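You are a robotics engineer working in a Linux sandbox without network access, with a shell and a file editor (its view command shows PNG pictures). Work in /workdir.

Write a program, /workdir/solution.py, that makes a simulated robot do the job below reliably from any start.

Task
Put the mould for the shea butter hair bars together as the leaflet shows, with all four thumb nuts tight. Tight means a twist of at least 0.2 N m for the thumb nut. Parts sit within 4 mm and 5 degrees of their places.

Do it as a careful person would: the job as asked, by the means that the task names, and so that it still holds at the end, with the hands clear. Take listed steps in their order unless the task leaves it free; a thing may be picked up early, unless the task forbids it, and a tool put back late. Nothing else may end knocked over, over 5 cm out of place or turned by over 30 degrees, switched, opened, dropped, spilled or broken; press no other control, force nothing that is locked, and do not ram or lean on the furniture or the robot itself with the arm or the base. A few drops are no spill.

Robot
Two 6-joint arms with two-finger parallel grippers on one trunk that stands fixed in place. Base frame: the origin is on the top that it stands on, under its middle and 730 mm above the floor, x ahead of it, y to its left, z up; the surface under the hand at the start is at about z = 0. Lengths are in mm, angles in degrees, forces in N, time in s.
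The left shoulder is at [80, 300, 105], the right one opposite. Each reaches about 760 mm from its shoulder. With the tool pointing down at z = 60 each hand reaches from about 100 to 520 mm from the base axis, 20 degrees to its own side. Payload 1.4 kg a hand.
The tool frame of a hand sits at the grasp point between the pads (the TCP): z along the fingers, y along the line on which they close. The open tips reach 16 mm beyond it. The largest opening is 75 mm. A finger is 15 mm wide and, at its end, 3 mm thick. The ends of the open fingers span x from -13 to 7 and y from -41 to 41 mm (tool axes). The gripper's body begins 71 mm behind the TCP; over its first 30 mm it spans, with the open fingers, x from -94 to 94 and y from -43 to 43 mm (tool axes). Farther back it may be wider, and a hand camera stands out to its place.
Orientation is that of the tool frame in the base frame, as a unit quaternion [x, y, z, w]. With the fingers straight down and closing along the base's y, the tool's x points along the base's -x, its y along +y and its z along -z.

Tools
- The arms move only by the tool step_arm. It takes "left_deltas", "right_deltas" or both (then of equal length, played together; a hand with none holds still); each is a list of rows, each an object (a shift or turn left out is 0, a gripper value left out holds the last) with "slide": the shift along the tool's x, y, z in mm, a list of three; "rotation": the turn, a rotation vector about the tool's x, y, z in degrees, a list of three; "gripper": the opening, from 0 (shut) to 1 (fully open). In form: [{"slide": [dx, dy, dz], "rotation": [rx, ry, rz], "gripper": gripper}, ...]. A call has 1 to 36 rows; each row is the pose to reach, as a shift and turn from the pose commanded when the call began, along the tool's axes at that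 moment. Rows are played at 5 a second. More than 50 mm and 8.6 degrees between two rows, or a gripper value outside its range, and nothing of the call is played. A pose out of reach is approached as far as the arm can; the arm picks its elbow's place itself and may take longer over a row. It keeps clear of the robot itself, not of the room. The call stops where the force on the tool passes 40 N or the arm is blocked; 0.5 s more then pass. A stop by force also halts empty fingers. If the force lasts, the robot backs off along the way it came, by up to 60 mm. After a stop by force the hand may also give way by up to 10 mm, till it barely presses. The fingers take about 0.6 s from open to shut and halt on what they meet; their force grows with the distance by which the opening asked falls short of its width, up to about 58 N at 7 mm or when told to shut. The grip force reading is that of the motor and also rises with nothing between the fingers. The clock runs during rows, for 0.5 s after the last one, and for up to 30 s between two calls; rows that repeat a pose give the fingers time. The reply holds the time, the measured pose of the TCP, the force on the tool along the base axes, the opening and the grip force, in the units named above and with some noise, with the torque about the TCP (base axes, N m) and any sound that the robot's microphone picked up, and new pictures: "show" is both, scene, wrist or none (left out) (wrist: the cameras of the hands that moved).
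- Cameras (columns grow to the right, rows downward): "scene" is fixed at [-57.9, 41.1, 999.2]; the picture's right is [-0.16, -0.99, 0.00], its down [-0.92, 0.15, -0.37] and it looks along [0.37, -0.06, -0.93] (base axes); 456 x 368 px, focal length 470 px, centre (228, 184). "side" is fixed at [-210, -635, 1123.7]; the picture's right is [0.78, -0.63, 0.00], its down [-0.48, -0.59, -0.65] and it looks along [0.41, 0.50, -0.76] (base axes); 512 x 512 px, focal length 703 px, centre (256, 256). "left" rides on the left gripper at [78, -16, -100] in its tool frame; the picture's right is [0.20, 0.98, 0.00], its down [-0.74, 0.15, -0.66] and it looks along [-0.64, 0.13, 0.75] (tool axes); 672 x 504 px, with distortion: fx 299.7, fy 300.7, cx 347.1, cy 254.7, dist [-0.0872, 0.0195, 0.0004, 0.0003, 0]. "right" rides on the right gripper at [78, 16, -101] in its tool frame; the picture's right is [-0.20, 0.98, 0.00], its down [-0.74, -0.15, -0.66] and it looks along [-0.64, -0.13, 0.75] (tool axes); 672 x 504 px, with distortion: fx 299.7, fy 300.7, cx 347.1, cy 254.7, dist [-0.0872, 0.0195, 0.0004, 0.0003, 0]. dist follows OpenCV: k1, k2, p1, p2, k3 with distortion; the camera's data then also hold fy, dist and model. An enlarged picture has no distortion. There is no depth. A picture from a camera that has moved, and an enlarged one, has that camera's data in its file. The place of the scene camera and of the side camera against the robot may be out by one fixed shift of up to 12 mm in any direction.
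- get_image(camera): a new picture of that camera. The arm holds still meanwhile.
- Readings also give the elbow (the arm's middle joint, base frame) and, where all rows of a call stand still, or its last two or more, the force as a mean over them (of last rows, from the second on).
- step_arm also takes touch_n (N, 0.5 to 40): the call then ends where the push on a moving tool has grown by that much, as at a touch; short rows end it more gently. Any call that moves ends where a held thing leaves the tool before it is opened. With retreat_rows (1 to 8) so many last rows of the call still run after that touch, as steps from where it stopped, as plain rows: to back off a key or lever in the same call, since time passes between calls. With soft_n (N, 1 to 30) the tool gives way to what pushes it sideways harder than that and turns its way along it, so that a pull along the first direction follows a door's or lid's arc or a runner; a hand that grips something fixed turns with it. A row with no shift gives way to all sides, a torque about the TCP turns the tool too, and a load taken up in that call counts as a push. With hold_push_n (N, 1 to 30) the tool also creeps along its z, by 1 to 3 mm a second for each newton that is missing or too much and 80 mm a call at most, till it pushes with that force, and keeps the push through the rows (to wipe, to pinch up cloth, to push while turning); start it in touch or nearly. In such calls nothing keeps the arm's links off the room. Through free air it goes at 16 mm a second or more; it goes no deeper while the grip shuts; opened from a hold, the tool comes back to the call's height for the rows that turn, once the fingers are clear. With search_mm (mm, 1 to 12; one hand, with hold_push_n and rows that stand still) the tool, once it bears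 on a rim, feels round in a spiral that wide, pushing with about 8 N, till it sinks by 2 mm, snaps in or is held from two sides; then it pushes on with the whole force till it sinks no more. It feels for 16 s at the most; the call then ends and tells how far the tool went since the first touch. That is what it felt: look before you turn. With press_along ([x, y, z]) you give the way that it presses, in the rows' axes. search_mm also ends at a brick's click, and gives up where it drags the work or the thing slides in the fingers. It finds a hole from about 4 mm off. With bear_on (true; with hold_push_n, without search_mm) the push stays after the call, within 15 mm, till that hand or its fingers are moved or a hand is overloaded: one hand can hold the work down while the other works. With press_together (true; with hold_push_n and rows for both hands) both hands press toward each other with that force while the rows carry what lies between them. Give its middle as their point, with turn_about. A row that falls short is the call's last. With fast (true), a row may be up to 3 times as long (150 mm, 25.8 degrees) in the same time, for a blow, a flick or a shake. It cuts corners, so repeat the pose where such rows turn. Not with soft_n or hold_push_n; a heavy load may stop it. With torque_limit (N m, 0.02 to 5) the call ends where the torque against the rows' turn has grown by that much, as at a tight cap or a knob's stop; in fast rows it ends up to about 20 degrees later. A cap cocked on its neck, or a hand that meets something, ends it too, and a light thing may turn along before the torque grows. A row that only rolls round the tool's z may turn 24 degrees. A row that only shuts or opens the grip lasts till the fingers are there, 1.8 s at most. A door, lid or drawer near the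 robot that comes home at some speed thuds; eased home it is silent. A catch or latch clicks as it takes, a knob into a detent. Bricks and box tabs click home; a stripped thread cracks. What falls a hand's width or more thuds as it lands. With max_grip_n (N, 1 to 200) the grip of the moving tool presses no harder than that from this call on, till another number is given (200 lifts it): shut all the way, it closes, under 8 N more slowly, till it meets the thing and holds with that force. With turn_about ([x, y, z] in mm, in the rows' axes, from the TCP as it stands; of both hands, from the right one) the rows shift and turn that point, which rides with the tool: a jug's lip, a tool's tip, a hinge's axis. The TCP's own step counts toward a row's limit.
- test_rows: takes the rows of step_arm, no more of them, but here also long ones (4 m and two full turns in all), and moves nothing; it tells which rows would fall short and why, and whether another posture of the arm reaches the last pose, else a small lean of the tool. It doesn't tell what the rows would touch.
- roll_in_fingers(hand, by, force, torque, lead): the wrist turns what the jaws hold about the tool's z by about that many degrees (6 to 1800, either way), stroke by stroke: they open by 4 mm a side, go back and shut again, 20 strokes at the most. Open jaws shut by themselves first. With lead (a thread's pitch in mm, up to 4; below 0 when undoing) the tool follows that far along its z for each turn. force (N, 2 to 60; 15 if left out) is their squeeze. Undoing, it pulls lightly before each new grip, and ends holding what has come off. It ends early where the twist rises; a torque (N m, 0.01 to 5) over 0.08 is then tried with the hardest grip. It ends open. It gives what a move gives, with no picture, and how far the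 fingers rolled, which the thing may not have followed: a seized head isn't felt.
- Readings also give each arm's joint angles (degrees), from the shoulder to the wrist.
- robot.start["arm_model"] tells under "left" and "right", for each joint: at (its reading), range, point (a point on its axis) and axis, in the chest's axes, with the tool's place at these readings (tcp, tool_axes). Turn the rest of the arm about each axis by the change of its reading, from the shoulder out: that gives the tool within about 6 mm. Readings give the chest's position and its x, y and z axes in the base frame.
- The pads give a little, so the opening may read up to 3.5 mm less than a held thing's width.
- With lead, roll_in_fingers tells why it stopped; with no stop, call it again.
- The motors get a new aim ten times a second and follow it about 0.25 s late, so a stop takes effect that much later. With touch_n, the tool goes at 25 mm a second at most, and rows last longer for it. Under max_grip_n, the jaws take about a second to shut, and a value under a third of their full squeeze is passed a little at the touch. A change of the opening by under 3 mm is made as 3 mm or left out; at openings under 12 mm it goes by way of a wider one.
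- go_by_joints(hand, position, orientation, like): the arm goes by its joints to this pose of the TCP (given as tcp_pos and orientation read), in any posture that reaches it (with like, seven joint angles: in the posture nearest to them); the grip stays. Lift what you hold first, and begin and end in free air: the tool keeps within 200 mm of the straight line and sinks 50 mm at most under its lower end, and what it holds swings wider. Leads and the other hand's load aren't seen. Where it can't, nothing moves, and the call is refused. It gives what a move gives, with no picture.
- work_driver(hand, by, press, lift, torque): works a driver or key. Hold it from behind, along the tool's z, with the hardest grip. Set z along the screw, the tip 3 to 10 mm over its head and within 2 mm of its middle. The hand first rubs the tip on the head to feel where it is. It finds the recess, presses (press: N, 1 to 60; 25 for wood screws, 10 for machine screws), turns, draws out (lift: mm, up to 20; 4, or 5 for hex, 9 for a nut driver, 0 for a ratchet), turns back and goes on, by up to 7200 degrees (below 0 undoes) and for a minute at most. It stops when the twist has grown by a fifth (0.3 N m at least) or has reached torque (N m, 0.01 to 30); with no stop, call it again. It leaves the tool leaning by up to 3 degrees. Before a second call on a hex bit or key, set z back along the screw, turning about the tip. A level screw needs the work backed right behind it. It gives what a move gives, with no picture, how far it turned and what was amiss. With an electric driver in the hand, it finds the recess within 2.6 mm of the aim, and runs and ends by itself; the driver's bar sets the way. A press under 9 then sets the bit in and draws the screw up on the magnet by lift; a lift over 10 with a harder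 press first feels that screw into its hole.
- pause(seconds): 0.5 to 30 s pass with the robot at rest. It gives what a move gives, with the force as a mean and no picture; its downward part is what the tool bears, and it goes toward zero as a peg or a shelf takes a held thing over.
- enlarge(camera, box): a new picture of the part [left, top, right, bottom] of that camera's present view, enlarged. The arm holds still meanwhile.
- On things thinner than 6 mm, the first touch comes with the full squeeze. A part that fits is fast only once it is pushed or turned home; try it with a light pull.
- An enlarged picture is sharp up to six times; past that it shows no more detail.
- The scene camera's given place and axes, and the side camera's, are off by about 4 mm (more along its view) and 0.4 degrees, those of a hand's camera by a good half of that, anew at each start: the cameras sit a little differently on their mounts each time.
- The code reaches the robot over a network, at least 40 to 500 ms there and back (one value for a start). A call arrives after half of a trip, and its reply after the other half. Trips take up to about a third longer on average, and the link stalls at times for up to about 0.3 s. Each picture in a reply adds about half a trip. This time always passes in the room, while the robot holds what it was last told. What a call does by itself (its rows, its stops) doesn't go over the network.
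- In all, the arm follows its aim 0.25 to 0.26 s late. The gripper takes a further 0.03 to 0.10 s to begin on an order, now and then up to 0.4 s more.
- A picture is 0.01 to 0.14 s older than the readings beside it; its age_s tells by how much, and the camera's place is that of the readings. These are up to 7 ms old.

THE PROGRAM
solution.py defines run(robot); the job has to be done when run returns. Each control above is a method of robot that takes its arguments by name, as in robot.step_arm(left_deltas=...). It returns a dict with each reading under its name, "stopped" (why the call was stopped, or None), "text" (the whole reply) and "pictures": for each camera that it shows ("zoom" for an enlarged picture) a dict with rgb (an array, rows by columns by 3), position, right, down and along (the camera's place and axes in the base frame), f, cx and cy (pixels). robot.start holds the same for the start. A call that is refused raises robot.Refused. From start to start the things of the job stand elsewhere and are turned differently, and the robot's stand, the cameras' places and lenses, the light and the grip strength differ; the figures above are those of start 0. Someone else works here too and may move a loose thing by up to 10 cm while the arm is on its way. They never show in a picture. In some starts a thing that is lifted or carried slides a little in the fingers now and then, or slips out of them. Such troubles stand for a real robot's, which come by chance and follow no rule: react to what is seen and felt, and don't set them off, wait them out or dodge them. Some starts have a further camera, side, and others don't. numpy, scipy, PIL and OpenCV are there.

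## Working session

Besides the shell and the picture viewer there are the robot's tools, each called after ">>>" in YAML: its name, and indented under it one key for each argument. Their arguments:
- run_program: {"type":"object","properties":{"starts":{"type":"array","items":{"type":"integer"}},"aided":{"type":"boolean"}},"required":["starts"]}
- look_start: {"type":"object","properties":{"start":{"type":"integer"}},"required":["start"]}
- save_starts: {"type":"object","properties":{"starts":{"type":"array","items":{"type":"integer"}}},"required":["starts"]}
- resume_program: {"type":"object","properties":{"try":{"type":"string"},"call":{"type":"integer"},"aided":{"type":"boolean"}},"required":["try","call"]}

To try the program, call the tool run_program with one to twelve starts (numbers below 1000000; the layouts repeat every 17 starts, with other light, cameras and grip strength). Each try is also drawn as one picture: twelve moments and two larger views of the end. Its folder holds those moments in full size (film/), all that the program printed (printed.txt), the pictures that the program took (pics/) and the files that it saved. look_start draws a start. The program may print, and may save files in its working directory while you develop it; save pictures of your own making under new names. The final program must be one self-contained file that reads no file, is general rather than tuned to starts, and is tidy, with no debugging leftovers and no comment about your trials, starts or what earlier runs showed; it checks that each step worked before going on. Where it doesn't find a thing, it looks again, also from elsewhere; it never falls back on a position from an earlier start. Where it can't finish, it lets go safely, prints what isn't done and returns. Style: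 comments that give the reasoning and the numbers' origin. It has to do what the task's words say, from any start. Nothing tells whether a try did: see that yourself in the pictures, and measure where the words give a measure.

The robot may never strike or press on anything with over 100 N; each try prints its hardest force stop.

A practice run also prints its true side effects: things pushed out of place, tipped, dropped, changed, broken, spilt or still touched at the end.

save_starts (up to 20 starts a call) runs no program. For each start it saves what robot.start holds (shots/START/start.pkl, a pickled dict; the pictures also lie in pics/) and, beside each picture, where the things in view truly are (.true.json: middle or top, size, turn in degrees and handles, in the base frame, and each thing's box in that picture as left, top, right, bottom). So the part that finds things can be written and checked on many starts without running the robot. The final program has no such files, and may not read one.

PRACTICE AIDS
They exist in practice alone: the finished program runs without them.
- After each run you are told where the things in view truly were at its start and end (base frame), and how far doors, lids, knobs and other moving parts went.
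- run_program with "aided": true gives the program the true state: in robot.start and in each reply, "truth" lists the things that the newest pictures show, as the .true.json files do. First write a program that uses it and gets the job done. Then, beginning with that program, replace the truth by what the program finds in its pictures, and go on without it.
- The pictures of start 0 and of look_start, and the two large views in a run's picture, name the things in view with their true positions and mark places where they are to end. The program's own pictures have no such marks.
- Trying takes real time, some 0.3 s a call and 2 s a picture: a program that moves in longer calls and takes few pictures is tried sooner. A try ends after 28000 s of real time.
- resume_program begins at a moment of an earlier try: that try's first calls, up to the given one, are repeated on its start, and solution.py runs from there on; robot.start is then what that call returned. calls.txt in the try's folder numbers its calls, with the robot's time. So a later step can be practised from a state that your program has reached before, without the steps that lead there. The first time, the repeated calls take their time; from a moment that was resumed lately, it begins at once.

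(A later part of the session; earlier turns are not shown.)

```bash
cd /workdir && cat src/c_sight.py src/d_world.py
```

```text
# ----------------------------------------------------------------------------------------------
# Seeing: the shapes' edges are laid over a picture and pulled onto the edges found there.
# ----------------------------------------------------------------------------------------------
def blocked(eye, points, solids):
    """Which points lie behind one of these convex solids, as seen from eye (all in one frame)."""
    normals, offsets = solids[..., :3].reshape(-1, 3), solids[..., 3].ravel()
    room = (offsets - normals @ eye).astype(np.float32)
    rate = ((points - eye) @ normals.T).astype(np.float32)
    rate[np.abs(rate) < 1e-6] = 1e-6
    at = room / rate
    dims = (len(points),) + solids.shape[:2]
    enter = np.where(rate < 0, at, 0).reshape(dims).max(2)
    leave = np.where(rate > 0, at, 1).reshape(dims).min(2)
    return (enter < np.minimum(leave, 1)).any(1)


# Brightness, red against green and yellow against blue: some edges show in the hue alone.
OPPONENT = np.array([[0.33, 0.34, 0.33], [0.9, -0.9, 0.0], [0.35, 0.35, -0.7]], np.float32).T
DIRECTIONS = 8
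CONTRAST = 0.028    # an edge counts half where the picture changes by this share of its brightness per pixel


def direction_bin(across):
    return np.round(np.arctan2(across[..., 1], across[..., 0]) * DIRECTIONS / math.pi).astype(int) % DIRECTIONS


class View:
    """One picture with its lens. camera is the frame that it was taken from."""

    def __init__(self, picture, camera):
        self.camera = camera
        self.rgb = picture["rgb"]
        self.height, self.width = self.rgb.shape[:2]
        self.focal = np.array([picture["f"], picture.get("fy", picture["f"])])
        self.centre = np.array([picture["cx"], picture["cy"]]) - 0.5    # the first pixel's middle is at 0.5
        self.dist = np.array(picture.get("dist", np.zeros(5)), float)
        self.smooth = cv2.GaussianBlur(self.rgb.astype(np.float32), (0, 0), 0.7)
        self.kept = {}

    def project(self, points):
        """Pixels of points given in the camera's frame."""
        xy = points[..., :2] / np.maximum(points[..., 2:], 1.0)
        if self.dist.any():
            k1, k2, p1, p2, k3 = self.dist
            x, y = xy[..., 0], xy[..., 1]
            r2 = x * x + y * y
            scale = 1 + r2 * (k1 + r2 * (k2 + r2 * k3))
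            xy = np.stack([x * scale + 2 * p1 * x * y + p2 * (r2 + 2 * x * x),
                           y * scale + p1 * (r2 + 2 * y * y) + 2 * p2 * x * y], -1)
        return xy * self.focal + self.centre

    def lens(self, points):
        """How the pixel (2) moves with each point (3) of the camera's frame."""
        at = self.project(points)
        return np.stack([(self.project(points + 0.01 * e) - at) / 0.01 for e in np.eye(3)], -1)

    def shows(self, points, margin=4):
        u = self.project(points)
        inside = (u > margin).all(-1) & (u < [self.width - 1 - margin, self.height - 1 - margin]).all(-1)
        return inside & (points[..., 2] > 20)

    @staticmethod
    def read(image, pixels):
        """The image at these pixels (rows x columns x 2)."""
        return cv2.remap(image, pixels.astype(np.float32), None, cv2.INTER_LINEAR, borderMode=cv2.BORDER_REPLICATE)

    def likeness(self, colour):
        """How well each pixel has this colour, from 0 to 1. The limits lie midway between the colours that
        the parts and the table have in these cameras; ratios to green change little with the light."""
        if "hue" not in self.kept:
            logs = np.log(self.smooth + 4)
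            self.kept["hue"] = logs[..., 0] - logs[..., 1], logs[..., 2] - logs[..., 1], logs[..., 1].copy()
        if colour not in self.kept:
            red, blue, light = self.kept["hue"]
            orange = red + 0.35 * blue    # 0 for yellow, brass and the table, 0.16 for wood, 0.27 for the end walls
            self.kept[colour] = {
                "teal": lambda: ramp(red, -0.03, -0.2) * ramp(blue, 0.3, 0.15),
                "wood": lambda: ramp(red, 0.15, 0.24) * ramp(orange, 0.05, 0.11) * ramp(blue, -0.05, -0.15),
                "brown": lambda: ramp(red, 0.18, 0.28) * ramp(orange, 0.13, 0.2) * ramp(light, 4.8, 4.4),
                "gold": lambda: ramp(blue, -0.36, -0.55) * ramp(orange, 0.16, 0.08),
                "warm": lambda: ramp(red, 0.15, 0.24) * ramp(blue, -0.05, -0.15),
                "grey": lambda: ramp(red, -0.2, -0.08) * ramp(red, 0.3, 0.2) * ramp(blue, -0.55, -0.38),
                "bright": lambda: self.likeness("grey") * ramp(light - np.median(light), 0.1, 0.3),
            }[colour]().astype(np.float32)
        return self.kept[colour]

    def maps(self, colours, reach):
        """Shrunken maps that answer to an edge of each direction within reach pixels, and then one for each
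        colour, with the factor that they are shrunk by."""
        if "edges" not in self.kept:
            image = self.smooth @ OPPONENT
            gx, gy = cv2.Sobel(image, -1, 1, 0, scale=1 / 8), cv2.Sobel(image, -1, 0, 1, scale=1 / 8)
            xx, xy, yy = [cv2.transform(a, np.ones((1, 3))) for a in (gx * gx, gx * gy, gy * gy)]
            square = (xx + yy) / (image[..., 0] + 40) ** 2
            strength = (255 * square / (square + CONTRAST ** 2)).astype(np.uint8)
            below = (np.arctan2(2 * xy, xx - yy) * (DIRECTIONS / math.tau) + DIRECTIONS).astype(np.uint8) % DIRECTIONS
            self.kept["edges"] = [strength * ((below == b) | (below == (b - 1) % DIRECTIONS)) for b in range(DIRECTIONS)]
        shrink = max(1, int(reach / 1.5))
        window = np.ones((2 * int(0.7 * reach) + 1,) * 2, np.uint8)
        layers = [cv2.dilate(edges, window)[::shrink, ::shrink] / np.float32(255) for edges in self.kept["edges"]]
        layers += [self.likeness(colour)[::shrink, ::shrink] for colour in colours]
        layers = np.array([cv2.GaussianBlur(layer, (0, 0), 0.6 * reach / shrink) for layer in layers])
        layers[:DIRECTIONS] -= 0.7 * layers[:DIRECTIONS].mean(0)    # print and clutter have edges of all directions
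        layers[:, [0, -1], :] = layers[:, :, [0, -1]] = 0
        return layers, shrink


def look_up(maps, layer, pixels):
    layers, shrink = maps
    at = (pixels / shrink + 0.5).astype(np.int32)
    return layers[layer, at[..., 1].clip(0, layers.shape[1] - 1), at[..., 0].clip(0, layers.shape[2] - 1)]


def outline_points(shape, eye, focal):
    """Points, some 6 px apart, on those edges of a shape that face the eye (in the shape's frame): place,
    way, outward normal, whether the edge is part of the outline, and a number for each edge."""
    out = []
    if len(shape.edges):
        a, b, n1, n2 = shape.edges.transpose(1, 0, 2)
        sight = eye - (a + b) / 2
        far = np.linalg.norm(sight, axis=1)
        facing = np.c_[(sight * n1).sum(1), (sight * n2).sum(1)] / far[:, None]
        pixels = focal * np.linalg.norm(cross(b - a, sight), axis=1) / far ** 2
        # A face seen almost edge-on has its two edges too close together to tell apart.
        keep = (facing.max(1) > 0.07) & ((facing.min(1) > 0.07) | (facing.min(1) < 0)) & (pixels > 4)
        counts = np.where(keep, np.clip(pixels / 6, 1, 60), 0).astype(int)
        which = np.repeat(np.arange(len(a)), counts)
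        share = (np.arange(len(which)) - np.repeat(np.cumsum(counts) - counts, counts) + 0.5) / counts[which]
        way = (b - a)[which]
        out.append((a[which] + share[:, None] * way, way / np.linalg.norm(way, axis=1)[:, None],
                    (n1 + n2)[which], facing.min(1)[which] < 0, which))
    number = len(shape.edges)
    for x, y, z, radius, kind in shape.rims:
        sight = eye - (x, y, z)
        around = 2 * math.pi * radius * focal / np.linalg.norm(sight)
        a = np.linspace(0, 2 * math.pi, int(np.clip(around / 3.5, 8, 48)), endpoint=False)
        outward = np.c_[np.cos(a), np.sin(a), 0 * a]
        side_seen, foot = outward @ sight > radius, kind == 0
        keep = side_seen if foot else np.full(len(a), sight[2] > 0)
        keep = keep & (around > 12)
        out.append((((x, y, z) + radius * outward)[keep], np.c_[-np.sin(a), np.cos(a), 0 * a][keep],
                    (outward - 0.2 * UP if foot else kind * outward + UP)[keep], ((kind < 0) | foot | ~side_seen)[keep],
                    (number + np.arange(len(a)) * 4 // len(a))[keep]))
        number += 4
    for x, y, radius, foot, top in shape.posts:
        sight = eye - (x, y, (foot + top) / 2)
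        level = max(np.linalg.norm(sight[:2]), 1e-6)
        count = int(min(40, focal * (top - foot) * level / (sight @ sight) / 6))
        for side in (-1, 1):
            if count and level > 2 * radius:
                a = math.atan2(sight[1], sight[0]) + side * math.acos(radius / level)
                outward = np.array([math.cos(a), math.sin(a), 0])
                heights = foot + (top - foot) * (np.arange(count) + 0.5) / count
                out.append(((x, y, 0) + radius * outward + heights[:, None] * UP, np.tile(UP, (count, 1)),
                            np.tile(outward, (count, 1)), np.ones(count, bool), np.full(count, number)))
            number += 1
    return [np.concatenate(part) for part in zip(*out)]


# ----------------------------------------------------------------------------------------------
# What is known: every pose with its uncertainty, in one Kalman filter that each picture improves.
# A spread is the standard deviation along and about a frame's own x, y and z.
# ----------------------------------------------------------------------------------------------
class Frame:
    """A pose relative to a parent frame (None: the base frame), with six slots in the filter."""

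    def __init__(self, world, parent, local, spread):
        self.world, self.parent, self.local = world, parent, local
        self.slots = world.enrol(self, spread)

    def pose(self):
        return self.local if self.parent is None else self.parent.pose() @ self.local

    def motion(self):
        """How the frame moves per unit of each slot: shift at the base's origin (3) and turn in radians (3)."""
        G = np.zeros((6, len(self.world.doubt))) if self.parent is None else self.parent.motion()
        T = self.pose()
        turn = math.radians(1) * T[:3, :3]
        G[:, self.slots] += np.block([[T[:3, :3], skew(T[:3, 3]) @ turn], [np.zeros((3, 3)), turn]])
        return G

    def state(self):
        return self.parent, self.local

    def correct(self, state, by):
        self.parent, self.local = state[0], state[1] @ pose(by[:3], by[3:]) if by.any() else state[1]

    def put(self, parent, local, spread):
        """Starts afresh from this pose."""
        self.parent, self.local = parent, local
        self.world.doubt[self.slots, :] = self.world.doubt[:, self.slots] = 0
        self.loosen(spread)

    def loosen(self, spread):
        self.world.doubt[self.slots, self.slots] += np.diag(np.square(spread))


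class Thing(Frame):
    def __init__(self, world, kind):
        super().__init__(world, None, np.eye(4), np.zeros(6))
        self.kind, self.shape = kind, SHAPES[kind]
        self.known = False
        self.count, self.match, self.fill = 0, 0.0, 0.0    # in the last picture: edge points, edges and colour found
        world.things.append(self)

    def middle(self):
        return apply(self.pose(), self.shape.middle)

    def family(self):
        """The thing and all that rides on it."""
        return [self] + [t for t in self.world.present() if t.parent is self]

    def lie(self, T, spread, spread_yaw):
        """Starts afresh at rest on the table, where it can only shift and turn in the table's plane."""
        self.put(None, T, np.zeros(6))
        self.shove(spread, spread_yaw)
        self.loosen([0.1, 0.1, 0.1, 0.03, 0.03, 0.03])
        self.known = True

    def shove(self, spread, spread_yaw):
        """Allows for its having been pushed about on the table."""
        R = self.pose()[:3, :3]
        self.world.doubt[self.slots, self.slots] += block_diag(spread ** 2 * R[:2].T @ R[:2],
                                                               spread_yaw ** 2 * np.outer(R[2], R[2]))

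    def turn_round(self):
        """Takes the thing to be turned by half a turn about its own z."""
        signs = np.array([-1, -1, 1, -1, -1, 1])
        self.local = self.local @ flat_pose(0, 0, 0, 180)
        self.world.doubt[self.slots, :] *= signs[:, None]
        self.world.doubt[:, self.slots] *= signs

    def in_view(self):
        return self.count >= 12

    def agrees(self):
        """Where a thing truly is, most of its edges and its colour show; beside it, few do."""
        return self.in_view() and self.match > 0.42 and self.fill > 0.45


class World:
    def __init__(self):
        self.doubt = np.zeros((0, 0))    # the covariance of all slots
        self.members, self.things, self.arms = [], [], []
        self.random = np.random.default_rng(0)

    def enrol(self, member, spread):
        first = len(self.doubt)
        self.doubt = block_diag(self.doubt, np.diag(np.square(spread)))
        self.members.append(member)
        return slice(first, len(self.doubt))

    def present(self):
        return [t for t in self.things if t.known]

    def save(self):
        return [m.state() for m in self.members], self.doubt.copy()

    def restore(self, saved, by=None):
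        """Goes back to a saved state, corrected by so much in each slot."""
        self.doubt = saved[1].copy()
        by = np.zeros(len(self.doubt)) if by is None else by
        for member, state in zip(self.members, saved[0]):
            member.correct(state, by[member.slots])

    def hidden(self, view, points):
        """Which points (base frame) some thing or arm hides from this view."""
        eye = view.camera.pose()[:3, 3]
        out = np.zeros(len(points), bool)
        for thing in self.present():
            back = inverse(thing.pose())
            near, there = apply(back, eye), apply(back, points)
            maybe = np.flatnonzero(~out & blocked(near, there, thing.shape.bounds[None]))
            if len(maybe):
                out[maybe] = blocked(near, there[maybe], thing.shape.solids)
        for arm in self.arms:
            out[~out] = arm.hides(view.camera, points[~out])
        return out


class Marks:
    """The edge points and the coloured spots of some things that a view should show. Spots have edge -1."""

    def __init__(self, world, view, things):
        self.view, self.things = view, things
        camera, rows = view.camera.pose(), []
        for i, thing in enumerate(things):
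            T = thing.pose()
            eye = apply(inverse(T), camera[:3, 3])
            place, way, normal, outline, edge = outline_points(thing.shape, eye, view.focal[0])
            spots, faces = thing.shape.spots.transpose(1, 0, 2)
            facing = np.flatnonzero(((eye - spots) * faces).sum(1) > 0.2 * np.linalg.norm(eye - spots, axis=1))
            facing = facing[::len(facing) // 70 + 1]
            place, normal = np.vstack([place, spots[facing]]), np.vstack([normal, faces[facing]])
            way, outline = np.vstack([way, faces[facing]]), np.r_[outline, np.zeros(len(facing), bool)]
            keep = view.shows(apply(inverse(camera) @ T, place))
            parts = (np.full(len(place), i), place, way @ T[:3, :3].T, outline,
                     np.r_[edge + 1000 * i, np.full(len(facing), -1)], apply(T, place + 0.25 * normal))
            rows.append([part[keep] for part in parts])
        *parts, lifted = [np.concatenate(part) for part in zip(*rows)]
        keep = ~world.hidden(view, lifted)
        self.owner, self.place, way, self.outline, self.edge = [part[keep] for part in parts]
        self.on_edge = self.edge >= 0
        self.update()
        self.lens = view.lens(self.seen) @ camera[:3, :3].T
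        along = np.einsum("nij,nj->ni", self.lens, way)
        self.across = np.c_[-along[:, 1], along[:, 0]] / np.maximum(np.linalg.norm(along, axis=1), 1e-9)[:, None]
        _, group, sizes = np.unique(self.edge, return_inverse=True, return_counts=True)
        self.fellows = sizes[group]    # how many points share each point's edge

    def update(self):
        poses = np.array([t.pose() for t in self.things])[self.owner]
        self.where = np.einsum("nij,nj->ni", poses[:, :3, :3], self.place) + poses[:, :3, 3]
        self.seen = apply(inverse(self.view.camera.pose()), self.where)
        self.pixels = self.view.project(self.seen)

    def slopes(self):
        """How each point moves in the picture (2) per unit of each slot."""
        rows = np.concatenate([self.lens, cross(self.where[:, None], self.lens)], 2)
        own = self.view.camera.motion()
        out = np.zeros(rows.shape[:2] + own.shape[1:])
        for i in np.unique(self.owner):
            out[self.owner == i] = rows[self.owner == i] @ (self.things[i].motion() - own)
        return out

    def worth(self):
        """An edge point's say in a score. Long edges still match when a thing is off along them, so count less."""
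        return self.on_edge * np.where(self.outline, 1, 0.5) / np.sqrt(np.maximum(self.fellows / 3, 1))

    def find_edges(self, reach):
        """Across each point, the three strongest edges within reach pixels: offsets and strengths (0 to 1)."""
        view, step = self.view, 0.5
        t = np.arange(-reach - 1.5, reach + 1.6, step)
        line = self.pixels[:, None] + t[:, None] * self.across[:, None]
        side = np.c_[-self.across[:, 1], self.across[:, 0]][:, None]
        profile = sum(view.read(view.smooth, line + s * side) for s in (-1.3, 0, 1.3)) @ OPPONENT / 3
        slope = np.linalg.norm(profile[:, 2:] - profile[:, :-2], axis=2) / (2 * step)
        a, b, c = slope[:, :-2], slope[:, 1:-1], slope[:, 2:]
        offset = t[2:-2] + step * np.clip((c - a) / np.maximum(2 * (2 * b - a - c), 1e-6), -0.5, 0.5)
        contrast = b / (profile[:, 2:-2, 0] + 40)
        strength = ((b > a) & (b >= c) & self.on_edge[:, None]) * contrast ** 2 / (contrast ** 2 + CONTRAST ** 2)
        best = np.argsort(-strength * contrast, axis=1)[:, :3]
        return np.take_along_axis(offset, best, 1), np.take_along_axis(strength, best, 1)


def search(world, view, things):
    """Tries thousands of the errors that the filter still allows, from coarse to fine, and returns the one
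    that lays the things' edges and colours best on the picture."""
    marks = Marks(world, view, things)
    if marks.on_edge.sum() < 8:
        return np.zeros(len(world.doubt))
    colours = sorted({t.shape.colour for t in things})
    worth = marks.worth() / marks.worth().sum() + 0.3 * ~marks.on_edge / max(1, (~marks.on_edge).sum())
    some = np.flatnonzero(world.random.random(len(worth)) < 300 * worth)
    worth = np.maximum(worth[some], 1 / 300).astype(np.float32)
    layer = np.where(marks.on_edge, direction_bin(marks.across),
                     DIRECTIONS + np.array([colours.index(t.shape.colour) for t in things])[marks.owner])[some]
    slopes = marks.slopes()[some].reshape(2 * len(some), -1)
    # The few combinations of errors that move the points most, each scaled to one standard deviation.
    used = np.flatnonzero(np.abs(slopes).max(0) > 1e-9)
    sizes, ways = np.linalg.eigh(world.doubt[np.ix_(used, used)])
    sizes, ways = sizes[sizes > 1e-9], ways[:, sizes > 1e-9]
    root = world.doubt[:, used] @ ways / np.sqrt(sizes)
    _, moves, modes = np.linalg.svd(slopes @ root / math.sqrt(len(some)), full_matrices=False)
    moves = moves[:max(1, min(9, (moves > 0.6).sum()))]
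    basis = root @ modes[:len(moves)].T
    shifts, origin = (slopes @ basis).T.astype(np.float32), marks.pixels[some].astype(np.float32)
    tries, reach = 1.2 * world.random.normal(size=(2000 if moves[0] > 4 else 700, len(moves))), max(1.5, moves[0] / 4)
    while True:
        maps = view.maps(colours, reach)
        for _ in range(2):
            pixels = origin + (tries.astype(np.float32) @ shifts).reshape(len(tries), -1, 2)
            best = tries[np.argsort(0.002 * (tries ** 2).sum(1) - look_up(maps, layer, pixels) @ worth)[:50]]
            jitter = world.random.normal(size=(600, len(moves))) * np.minimum(0.6, 0.6 * reach / moves)
            tries = np.vstack([best, np.repeat(best, 12, 0) + jitter])
        if reach <= 1.5:
            return basis @ best[0]
        reach = max(1.5, reach / 1.8)


def fit(world, view, things, by):
    """From the correction by on, pulls the things' edges onto the picture's and updates the filter."""
    saved = world.save()
    doubt = saved[1]
    world.restore(saved, by)
    for reach in (5.0, 3.0, 2.0):
        marks = Marks(world, view, things)
        if marks.on_edge.sum() < 8:
            world.restore(saved)
            return
        offsets, strengths = marks.find_edges(reach)
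        origin = marks.pixels
        # The points of one edge share its faults (0.2 px, 0.1 mm), so a long edge counts as no more than two.
        shared = 0.2 ** 2 + (0.1 * view.focal[0] / marks.seen[:, 2]) ** 2
        variance = (0.4 ** 2 + marks.fellows / 2 * shared) * np.where(marks.outline, 1, 2)
        J = np.einsum("ni,nij->nj", marks.across, marks.slopes())
        used = np.flatnonzero(np.abs(J).max(0) > 1e-9)
        J, block = J[:, used], doubt[np.ix_(used, used)]
        for width in reach * np.array([0.5, 0.35, 0.25]):
            misses = offsets - ((marks.pixels - origin) * marks.across).sum(1)[:, None]
            shares = strengths * np.exp(-0.5 * (misses / width) ** 2)
            shares /= shares.sum(1)[:, None] + 0.15    # the rest goes to "no edge here"
            weight = shares.sum(1) / (variance + 0.3 * width ** 2)
            miss = (shares * misses).sum(1) / np.maximum(shares.sum(1), 1e-9)
            H = J.T @ (weight[:, None] * J)
            gain = np.linalg.solve(np.eye(len(used)) + block @ H, doubt[used]).T
            by = gain @ (J.T @ (weight * miss) + H @ by[used])
            world.restore(saved, by)
            marks.update()
    after = doubt - gain @ H @ doubt[used]
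    world.doubt = (after + after.T) / 2


def judge(world, view, things):
    """Notes for each thing how much of it is in view, and how much of its edges and colour the picture has."""
    marks = Marks(world, view, things)
    found, worth = np.zeros(len(marks.owner)), marks.worth()
    if len(found):
        offsets, strengths = marks.find_edges(2.0)
        slack = 1.0 + 0.3 * view.focal[0] / marks.seen[:, 2:]    # 1 px and 0.3 mm
        found = (ramp(strengths, 0.15, 0.5) * (np.abs(offsets) < slack)).max(1)
    for i, thing in enumerate(things):
        edges, spots = (marks.owner == i) & marks.on_edge, (marks.owner == i) & ~marks.on_edge
        thing.count = int(edges.sum())
        thing.match = found[edges] @ worth[edges] / max(worth[edges].sum(), 1e-9)
        thing.fill = 1.0
        if spots.sum() > 3:
            thing.fill = float(view.read(view.likeness(thing.shape.colour), marks.pixels[None, spots]).mean())
    marks.found = found  # DBG
    view.marks = marks  # DBG


def measure(world, view, things):
    """Improves the filter with those of the things that the picture shows where they are thought to be."""
    judge(world, view, things)
    things = [t for t in things if t.count]
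    saved = world.save()
    for _ in range(3):
        if not things:
            return
        fit(world, view, things, search(world, view, things))
        judge(world, view, things)
        good = [t for t in things if t.agrees()]
        if len(good) == sum(t.in_view() for t in things) and good:
            return
        world.restore(saved)
        things = good
    for thing in things:
        thing.count = 0
```

```bash
cd /workdir && cat src/e_arm.py src/f_find.py
```

```text
# ----------------------------------------------------------------------------------------------
# One arm: where it truly is, the room that it takes, and how to move it in spite of its friction.
# ----------------------------------------------------------------------------------------------
FULLY_OPEN = 75.0
FINGER_TIP = 16.0
# A finger's cross-section, measured on pictures: tool z, least x, greatest x, thickness.
FINGER = np.array([(16, -8, 7, 3), (-12, -24, 9, 8), (-54, -55, 9.5, 24), (-70, -75, 10, 25)])


def finger_balls():
    """Balls (x, y, z, radius) that fill the finger at +y when the hand is shut."""
    balls = []
    for z in (14.3, 10, 5, -1, -8, -17, -28, -42, -59):
        low, high, thick = [np.interp(-z, -FINGER[:, 0], FINGER[:, i]) for i in (1, 2, 3)]
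        balls += [(x, thick / 2, z, thick / 2) for x in np.linspace(low + thick / 2, high - thick / 2, 4)]
    return np.array(balls)


def finger_solids(side):
    """A finger for the hand's own camera, 2 mm larger all round, as that is how far the camera may sit off."""
    levels = [[(x, side * y, z + 2 * (z > 0)) for x in (low - 2, high + 2) for y in (-1, thick + 2)]
              for z, low, high, thick in FINGER]
    return stacked([hull_planes(levels[0] + levels[1]), hull_planes(levels[1] + levels[2] + levels[3])])


FINGER_BALLS, FINGER_SOLIDS = finger_balls(), {side: finger_solids(side) for side in (-1, 1)}
# The gripper's body from 71 mm behind the TCP, its camera's bracket, and the motor on the roll axis at x = -44.
BODY_BALLS = np.array([(x, y, -91, 22) for x in (-72, -40, -8) for y in (-60, -20, 20, 60)]
                      + [(35, 0, -115, 24), (-44, 0, -135, 45)], float)
CAMERA_RADIUS, LINK_BALLS = 22.0, 13
BODY_SOLID = box_planes((-94, -80, -140), (13, 80, -61))[None]


def hand_balls(opening):
    finger = FINGER_BALLS + (0, opening / 2, 0, 0)
    return np.vstack([finger, finger * (1, -1, 1, 1), BODY_BALLS])


# A joint's true angle is its reading plus four terms: an offset, a sag per 300 mm of lever arm, and a give and a
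# play under the motor's pull. The guesses and spreads come from comparing the readings with the hand's pictures.
JOINT_ERRORS = np.array([[0] * 6, [0] * 6, [-0.1, -0.03, -0.04, -0.1, -0.1, -0.03], [-0.14, 0, 0, -0.03, -0.06, -0.03]])
JOINT_SPREADS = np.array([[1, 1.2, 1.2, 2.2, 2.2, 2.5], [0, 0.6, 0.6, 1.5, 1.5, 1],
                          [0.05, 0.02, 0.03, 0.05, 0.05, 0.04], [0.07, 0.01, 0.01, 0.05, 0.06, 0.05]])
UNEXPLAINED = np.array([0.8, 0.8, 0.8, 0.2, 0.2, 0.2])    # what those terms leave; it changes over some 150 mm
# A moving joint trails its aim by a friction band that widens with the load; apart from that it hangs off its aim
# by a bias. Per joint: band, band per 300 mm of lever arm, bias, bias per 300 mm. They are learnt as the arm moves.
TRAIL = np.array([[0.7, 0, 0, 0], [0.45, 1.05, 0, 0], [0.5, 0.7, 0, 0], [1.25, 0.3, 0, 0], [1.15, 0.3, 0, 0], [1.05, 0, 0, 0]])


class Arm:
    """A member of the filter like a frame: its slots hold the joints' errors, and the tool's frame rides on it."""

    def __init__(self, robot, world, name):
        self.robot, self.world, self.name = robot, world, name
        self.kinematics = Kinematics(robot.start["arm_model"][name], np.array(robot.start["chest position"]))
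        self.errors, self.slots = JOINT_ERRORS, world.enrol(self, JOINT_SPREADS.ravel())
        self.trail, self.trail_doubt = TRAIL.copy(), np.tile(np.diag([0.3, 0.3, 0.3, 0.3]) ** 2, (6, 1, 1))
        self.aim, self.aim_known, self.held = self.kinematics.zero, False, None
        self.note(robot.start)
        self.tool = Frame(world, self, np.eye(4), UNEXPLAINED)
        mount = inverse(self.read_pose) @ camera_pose(robot.start["pictures"][name])
        self.camera = Frame(world, self.tool, mount, [1.5, 1.5, 1.5, 0.25, 0.25, 0.25])
        world.arms.append(self)

    # Where it is
    def note(self, reply):
        """Takes in the readings. The TCP's is finer (0.1 mm) than the joints' (0.04 degrees), so both are used."""
        self.reply, self.opening = reply, reply[self.name + "_width"]
        position = np.array(reply[self.name + "_tcp_pos"])
        turn = Rotation.from_quat(reply[self.name + "_orientation"]).as_rotvec(degrees=True)
        self.read_pose = pose(position, turn)
        q = np.array(reply[self.name + "_joint angles"])[Kinematics.REAL]
        J = self.kinematics.jacobian(q, position)[:3]
        miss = position - self.kinematics.forward(q)[:3, 3]
        self.reading = q + J.T @ np.linalg.solve(J @ J.T + (0.1 / 0.04) ** 2 * np.eye(3), miss)
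        lead = np.clip(self.aim - self.reading, -5, 5)
        self.terms = np.array([np.ones(6), self.levers(q), lead, np.tanh(lead / 0.25)])
        self.correct(self.errors, np.zeros(self.errors.size))

    def levers(self, q):
        """The lever arm of the hand's weight about each joint, in units of 300 mm."""
        T, points, axes = self.kinematics.chain(q)
        weight = T[..., :3, :3] @ (-30, 0, -100) + T[..., :3, 3]
        return -cross(axes, weight[..., None, :] - points)[..., 2] / 300

    def state(self):
        return self.errors

    def correct(self, errors, by):
        self.errors = errors + by.reshape(errors.shape)
        self.q = self.reading + (self.errors * self.terms).sum(0)
        self.flange = self.kinematics.forward(self.q)

    def pose(self):
        return self.flange

    def motion(self):
        G = np.zeros((6, len(self.world.doubt)))
        J = self.kinematics.jacobian(self.q, np.zeros(3)) * np.c_[[1, 1, 1] + [math.radians(1)] * 3]
        G[:, self.slots] = np.hstack([J * term for term in self.terms])
        return G

    def posture(self, T):
        """The true joint angles for a tool pose, or for a stack of them."""
        return self.kinematics.solve(T @ inverse(self.tool.local))

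    def tool_at(self, q):
        return self.kinematics.forward(q) @ self.tool.local

    def as_read(self, q):
        return q - self.errors[0] - self.errors[1] * self.levers(q)

    def leeway(self, q):
        """Degrees to the nearest end of a joint's range; -99 out of reach. A nearly straight elbow counts as one."""
        q = self.as_read(q)
        low = np.maximum(self.kinematics.low, [-180, -180, 28, -180, 0, -180])
        return np.nan_to_num(np.minimum(q - low, self.kinematics.high - q).min(-1), nan=-99)

    def balls(self, q, opening, extra=np.zeros((0, 4))):
        """Centres and radii of balls that fill the hand, further balls in the tool's frame, and the arm's links."""
        T, points, _ = self.kinematics.chain(q)
        hand = np.vstack([hand_balls(opening), (*self.camera.local[:3, 3] - 7 * UP, CAMERA_RADIUS), extra])
        shares = np.array([0.25, 0.5, 0.75, 1])[:, None]
        links = [points[..., i:i + 1, :] * (1 - shares) + points[..., i + 1:i + 2, :] * shares for i in (1, 2, 3)]
        centres = np.concatenate([apply(T @ self.tool.local, hand[:, :3])] + links + [points[..., 5:, :]], -2)
        return centres, np.r_[hand[:, 3], np.full(LINK_BALLS, 48.0)]

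    def hides(self, camera, points):
        eye = camera.pose()[:3, 3]
        rays = (points - eye) / np.linalg.norm(points - eye, axis=1)[:, None]
        if camera is not self.camera:
            centres, radii = self.balls(self.q, self.opening)
            along = rays @ (centres - eye).T
            return ((along > 0) & (along < np.linalg.norm(points - eye, axis=1)[:, None] + radii)
                    & (((centres - eye) ** 2).sum(1) - along ** 2 < (radii + 4) ** 2)).any(1)
        back = inverse(self.tool.pose())
        eye, far = apply(back, eye), apply(back, eye + 400 * rays)
        out = blocked(eye, far, BODY_SOLID)
        for side, solids in FINGER_SOLIDS.items():
            jaw = np.array([0, side * self.opening / 2, 0])
            out |= blocked(eye - jaw, far - jaw, solids)
        return out

    def view(self):
        return View(self.robot.get_image(camera=self.name)["pictures"][self.name], self.camera)

    # How it moves
    def moved(self, reply, way):
        """Takes in a reply after a way of so many mm. What the model leaves unexplained fades and is drawn anew."""
        self.note(reply)
        kept, slots = math.exp(-way / 150), self.tool.slots
        self.tool.local = blend(np.eye(4), self.tool.local, kept)
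        self.world.doubt[slots, :] *= kept
        self.world.doubt[:, slots] *= kept
        self.tool.loosen(UNEXPLAINED * math.sqrt(1.12 - kept ** 2))
        TRACE("move", self)  # DBG

    def regain(self):
        """Rows count from the commanded pose, which no reading tells. go_by_joints sets it to a known one."""
        if not self.aim_known:
            aim = self.within_range(self.reading)
            T = self.kinematics.forward(aim)
            reply = self.robot.go_by_joints(hand=self.name, position=T[:3, 3].tolist(),
                                            orientation=Rotation.from_matrix(T[:3, :3]).as_quat().tolist())
            self.aim, self.aim_known = aim, True
            self.moved(reply, 5)

    def within_range(self, aims):
        """The robot cuts an aim off about a degree before the end of a joint's range."""
        return np.clip(aims, self.kinematics.low + 1.4, self.kinematics.high - 1.4)

    def deltas(self, aims, opening):
        """The rows that lead from the first of these aims through the others."""
        poses = self.kinematics.forward(aims)
        steps = inverse(poses[0]) @ poses[1:]
        grip = {} if opening is None else {"gripper": min(1.0, opening / FULLY_OPEN)}
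        return {self.name + "_deltas": [{"slide": step[:3, 3].tolist(), "rotation": turn.tolist(), **grip}
                                        for step, turn in zip(steps, turn_of(steps))]}

    def allowed(self, postures, opening):
        """Whether the robot would go through these postures; it keeps a wide berth of its own body."""
        self.regain()
        high = self.drawn_in(postures[0][0] * self.kinematics.signs[0], 300, 250)
        aims = np.vstack([np.linspace(self.aim, high, 8), np.linspace(high, self.as_read(postures[0]), 6)[1:-1],
                          self.as_read(np.array(postures))])
        try:
            return "short" not in self.robot.test_rows(**self.deltas(self.within_range(aims), opening))["text"]
        except self.robot.Refused:
            return True

    def play(self, aims, opening=None, **options):
        """Sends the motors through these aims, a row each, with rows put between where a step would be refused."""
        rows = [self.aim]
        for aim in self.within_range(np.array(aims)):
            distance, angle = gap(self.kinematics.forward(rows[-1]), self.kinematics.forward(aim))
            rows += list(np.linspace(rows[-1], aim, 2 + int(max(distance / 47, angle / 8.1)))[1:])
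        for first in range(1, len(rows), 36):
            part = np.array(rows[first - 1:first + 36])
            reply = self.robot.step_arm(**self.deltas(part, opening), **options)
            distance, angle = gap(*self.kinematics.forward(part[[0, -1]]))
            self.aim = part[-1]
            if reply["stopped"] or "short" in reply["text"]:
                self.interrupted(reply, distance + 2 * angle)
                raise Trouble(f"the {self.name} arm stopped: {reply['stopped'] or 'it fell short'}")
            self.moved(reply, distance + 2 * angle)

    def interrupted(self, reply, way):
        """After a call that ended by itself, the aim is about where the arm is."""
        self.aim, self.aim_known = np.array(reply[self.name + "_joint angles"])[Kinematics.REAL], False
        self.moved(reply, way)

    def trail_terms(self, q, senses):
        levers = self.levers(q)
        return np.stack([senses, senses * np.abs(levers), np.ones_like(levers), levers], -1)

    def aims_for(self, q, senses):
        """The aims at which the joints, moving in these senses (0: at rest), come to be at q."""
        return self.as_read(q) + (self.trail_terms(q, senses) * self.trail).sum(-1)

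    def follow(self, path, opening=None, free=True):
        """Goes through these postures, a row each. Every moving joint is aimed ahead by its friction band; at the
        end the aims go back to the middle of the bands, where friction holds the joints still."""
        path = np.vstack([self.q, path])
        steps = np.diff(path, axis=0)
        senses = np.sign(steps) * (np.abs(steps) > 0.02 * np.abs(steps).max(1)[:, None]) * (np.abs(steps).sum(0) > 0.12)
        aims = self.aims_for(path[1:], senses)
        self.play([self.aims_for(path[0], 0.8 * senses[0]), *aims, aims[-1], self.aims_for(path[-1], np.zeros(6))], opening)
        last_run = (steps * np.cumprod((senses == senses[-1])[::-1], axis=0)[::-1]).sum(0)
        TRACE("follow", self, path[-1], senses[-1], last_run)  # DBG
        if free:
            terms, misses = self.trail_terms(path[-1], senses[-1]), path[-1] - self.q
            for j in np.flatnonzero((np.abs(last_run) > 0.8) & (senses[-1] != 0) & (np.abs(misses) < 1.5)
                                    & (self.within_range(aims[-1]) == aims[-1])):
                doubt = self.trail_doubt[j] + 0.03 ** 2 * np.eye(4)
                gain = doubt @ terms[j] / (terms[j] @ doubt @ terms[j] + 0.15 ** 2)    # joints stop 0.15 degrees apart
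                self.trail[j] += gain * misses[j]
                self.trail_doubt[j] = doubt - np.outer(gain, terms[j] @ doubt)

    def go(self, postures, step=36.0, opening=None, free=True):
        """Goes by the joints through these postures, step mm (or a sixth as many degrees) a row, and eases to a stop."""
        path = [self.q]
        for i, q in enumerate(postures):
            distance, angle = gap(self.tool_at(path[-1]), self.tool_at(q))
            rows = max(distance, 5 * angle, 6 * np.abs(q - path[-1]).max()) / step
            shares = np.linspace(0, 1, 2 + int(rows))[1:]
            if i == len(postures) - 1:
                shares = np.r_[shares[:-1], 1 - np.array([0.45, 0.15, 0]) * shares[0]]
            path += list(path[-1] + shares[:, None] * (q - path[-1]))
        self.follow(path[1:], opening, free)

    def straight(self, T, step=12.0, opening=None, free=True):
        start = self.tool.pose()
        shares = np.linspace(0, 1, 2 + int(gap(start, T)[0] / step))[1:]
        postures = self.posture(np.array([blend(start, T, share) for share in shares]))
        if np.isnan(postures).any():
            raise Trouble(f"out of the {self.name} arm's reach")
        self.go(postures, 1.05 * step, opening, free)

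    def nudge(self, by):
        """Turns joints by a fraction of a degree. They would stick and then jump, so they are swung to and fro
        about the goal, less each time; that leaves them within about 0.15 degrees of it."""
        q, senses = self.q + by, np.sign(by)
        swings = np.repeat([1.45, -1.28, 1.14, -1.0, 0.85], 2)
        self.play([self.aims_for(q, swing * senses) for swing in (*swings, 0)])

    def grip(self, opening):
        self.play([self.aim] * 4, opening)

    def drawn_in(self, bearing, radius=240.0, height=190.0):
        """A posture with the hand close to the arm's base and high enough to carry any part over all others."""
        turned = flat_pose(*self.kinematics.base, 0, bearing)
        return self.kinematics.solve(turned @ pose((radius, 0, height), (0, 162, 0)))

    def aside(self, bearing=95.0, radius=240.0):
        """A posture on the arm's own side, out of the other one's way."""
        return self.drawn_in(math.copysign(bearing, self.kinematics.base[1]), radius)


def camera_pose(picture):
    return pose(picture["position"], turn_of(np.c_[picture["right"], picture["down"], picture["along"]]))


# ----------------------------------------------------------------------------------------------
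# Finding a thing whose place is not known.
# ----------------------------------------------------------------------------------------------
HALF_TURN = flat_pose(0, 0, 0, 180)


def at_rest(kind, turn=(0, 0, 0)):
    """The pose of a thing that is turned like this and rests on the table with its middle over the origin."""
    shape, T = SHAPES[kind], pose(turn=turn)
    return shifted(T, np.abs(T[2, :3]) @ shape.size / 2 * UP - T[:3, :3] @ shape.middle)


def top_face(kind, rest):
    """Of the face that shows most from above: its middle, points on its rim, the rim's way and its outward
    normal at each, and the face's two sizes."""
    shape = SHAPES[kind]
    axis = int(np.argmax(np.abs(rest[2, :3]) / shape.size))
    (a, b), (u, v) = np.delete(shape.size, axis), np.delete(rest[:3, :3], axis, 1).T
    middle = apply(rest, shape.middle) + rest[:3, axis] * math.copysign(shape.size[axis] / 2, rest[2, axis])
    if kind == "nut" and axis == 2:
        outward = np.array([math.cos(t) * u + math.sin(t) * v for t in np.radians(np.arange(0, 360, 30))])
        return middle, middle + a / 2 * outward, cross(UP, outward), outward, (a, b)
    rim = [(middle + side * out * far / 2 + share * way * length, way, side * out)
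           for way, length, out, far in ((u, a, v, b), (v, b, u, a)) for side in (-1, 1)
           for share in np.linspace(-0.5, 0.5, 2 * int(np.clip(length / 25, 2, 7)) + 1)[1::2]]
    return (middle, *np.transpose(rim, (1, 0, 2)), (a, b))


def sweep(world, view, kind, rest, low, high):
    """Lays a thing's top face all over this stretch of the table, at all turns. Returns (score, pose) for the
    places where its colour is inside and not outside and there are edges along its rim, the best first."""
    middle, rim, ways, outward, sizes = top_face(kind, rest)
    colour, back = SHAPES[kind].colour, inverse(view.camera.pose())
    points = np.vstack([rim, rim + 4 * ways, rim - min(8, min(sizes) / 3) * outward, rim + 8 * outward]).astype(np.float32)
    step = float(np.clip(min(sizes) / 2.5, 8, 16))
    turn_step = min(360.0, math.degrees(step / (max(sizes) / 2)))
    places = np.stack(np.meshgrid(*[np.arange(a, b, step) for a, b in zip(low, high)]), -1).reshape(-1, 2)
    seen = apply(back, np.c_[places, np.zeros(len(places))] + middle)
    keep = view.shows(seen, -20)
    scale = view.focal[0] / np.median(seen[keep, 2]) if keep.any() else 1.0
    maps = view.maps([colour], max(1.5, 0.6 * step * scale))
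    places = places[keep & (look_up(maps, DIRECTIONS, np.clip(view.project(seen), 12, (view.width - 12, view.height - 12))) > 0.25)]
    yaws = [0] if kind == "nut" and rest[2, 2] ** 2 > 0.5 else np.arange(0, 180 if abs(rest[2, :3]).max() > 0.99 else 360, turn_step)
    tries = np.array([(x, y, yaw) for yaw in yaws for x, y in places], np.float32).reshape(-1, 3)

    def score(some):
        flat = (points[:, 0] + 1j * points[:, 1]) * np.exp(1j * np.radians(some[:, 2:])) + some[:, :1] + 1j * some[:, 1:2]
        where = np.stack([flat.real, flat.imag, np.broadcast_to(points[:, 2], flat.shape)], -1)
        on, ahead, inside, outside = np.split(view.project(apply(back, where)), 4, 1)
        edges = look_up(maps, (direction_bin(ahead - on) + DIRECTIONS // 2) % DIRECTIONS, on).mean(1)
        inside, outside = look_up(maps, DIRECTIONS, inside).mean(1), look_up(maps, DIRECTIONS, outside).mean(1)
        return inside * (2 * edges + (0 if colour == "grey" else 1 - outside))

    def best_apart(distance, most):
        scores = np.concatenate([score(tries[i:i + 4000]) for i in range(0, len(tries), 4000)])
        order, chosen = np.argsort(-scores)[:3000], []
        while len(order) and len(chosen) < most:
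            chosen.append(order[0])
            order = order[np.linalg.norm(tries[order, :2] - tries[order[0], :2], axis=1) > distance]
        return tries[chosen], scores[chosen]

    if not len(tries):
        return []
    for share in (0.5, 0.25):
        tries = np.repeat(best_apart(2 * share * step, 60)[0], 40, 0)
        tries = tries + share * world.random.normal(size=tries.shape) * (step, step, turn_step * (len(yaws) > 1))
        maps = view.maps([colour], max(1.5, 0.6 * share * step * scale))
    return [(s, flat_pose(x, y, 0, yaw) @ rest) for (x, y, yaw), s in zip(*best_apart(0.8 * min(sizes) + 5, 30))]


def taken(world, view, T, shape):
    """Whether a thing with this pose would be inside or behind one that is known already."""
    middle = apply(T, shape.middle)
    for other in world.present():
        inside = np.abs(apply(inverse(other.pose()), middle) - other.shape.middle) < other.shape.size / 2 + (5, 5, 12)
        if inside.all():
            return True
    return world.hidden(view, (middle + np.abs(T[2, :3]) @ shape.size / 2 * UP)[None])[0]


def face_grooves(world, view, thing):
    """Turns a wall round if the picture has the grooves' mouths along the other edge of its top. They differ in
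    colour from the top beside them; plain wood does not. Returns whether it turned the wall."""
    notches = np.array(thing.shape.notches)
    rows = np.array([notches * (side, side, 1) + (x, 0, 0.2) for side in (1, -1) for x in (0, -9, 9)])
    where = apply(thing.pose(), rows)
    seen = apply(inverse(view.camera.pose()), where)
    clear = (view.shows(seen) & ~world.hidden(view, where.reshape(-1, 3)).reshape(rows.shape[:2])).reshape(2, 3, -1).all(1)
    if not clear.any(1).all():
        return False
    logs = np.log(view.read(view.smooth, view.project(seen)) + 10).reshape(2, 3, -1, 3)
    contrast = np.linalg.norm(logs[:, 0] - logs[:, 1:].mean(1), axis=-1)
    own, other = (contrast * clear).sum(1) / clear.sum(1)
    TRACE("grooves", thing.kind, own, other)  # DBG
    if other > 1.5 * own + 0.03:
        thing.turn_round()
        return True
    return False


def find(world, view, thing, riders, rests, low, high):
    """Searches the picture for a thing between these corners of the table, and checks the likeliest places with
    the whole shape and what rides on it. Returns whether it was found."""
    for member in [thing] + riders:
        member.known = False
    guesses = [guess for rest in rests for guess in sweep(world, view, thing.kind, rest, low, high)]
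    guesses = [T for _, T in sorted(guesses, key=lambda g: -g[0]) if not taken(world, view, T, thing.shape)][:5]
    saved, best, best_state = world.save(), 0.5, None    # wrong places score below 0.45, right ones above 0.6
    for T in guesses:
        for turned in (T, T @ HALF_TURN) if riders else (T,):
            thing.lie(turned, 5, 4)
            for rider in riders:
                rider.known = True
            measure(world, view, [thing] + riders)
            if thing.agrees() and thing.shape.notches and face_grooves(world, view, thing):
                measure(world, view, [thing])
            seen = [t for t in [thing] + riders if t.in_view()]
            quality = np.mean([t.match * min(1.0, t.fill / 0.7) for t in seen]) if thing.agrees() else 0
            TRACE("guess", thing.kind, thing.pose(), thing.count, thing.match, thing.fill, quality)  # DBG
            if quality > best:
                best, best_state = quality, world.save()
            world.restore(saved)
        if best > 0.7:
            break
    world.restore(best_state or saved)
    for member in [thing] + riders:
        member.known = best_state is not None
    return thing.known


def whole_view(robot, name, camera):
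    """A fixed camera's picture at twice its size, put together from four enlarged quarters."""
    height, width = robot.start["pictures"][name]["rgb"].shape[:2]
    tiles = [[robot.enlarge(camera=name, box=[left, top, left + width // 2, top + height // 2])["pictures"]["zoom"]
              for left in (0, width // 2)] for top in (0, height // 2)]
    return View({**tiles[0][0], "rgb": np.vstack([np.hstack([tile["rgb"] for tile in row]) for row in tiles])}, camera)
```

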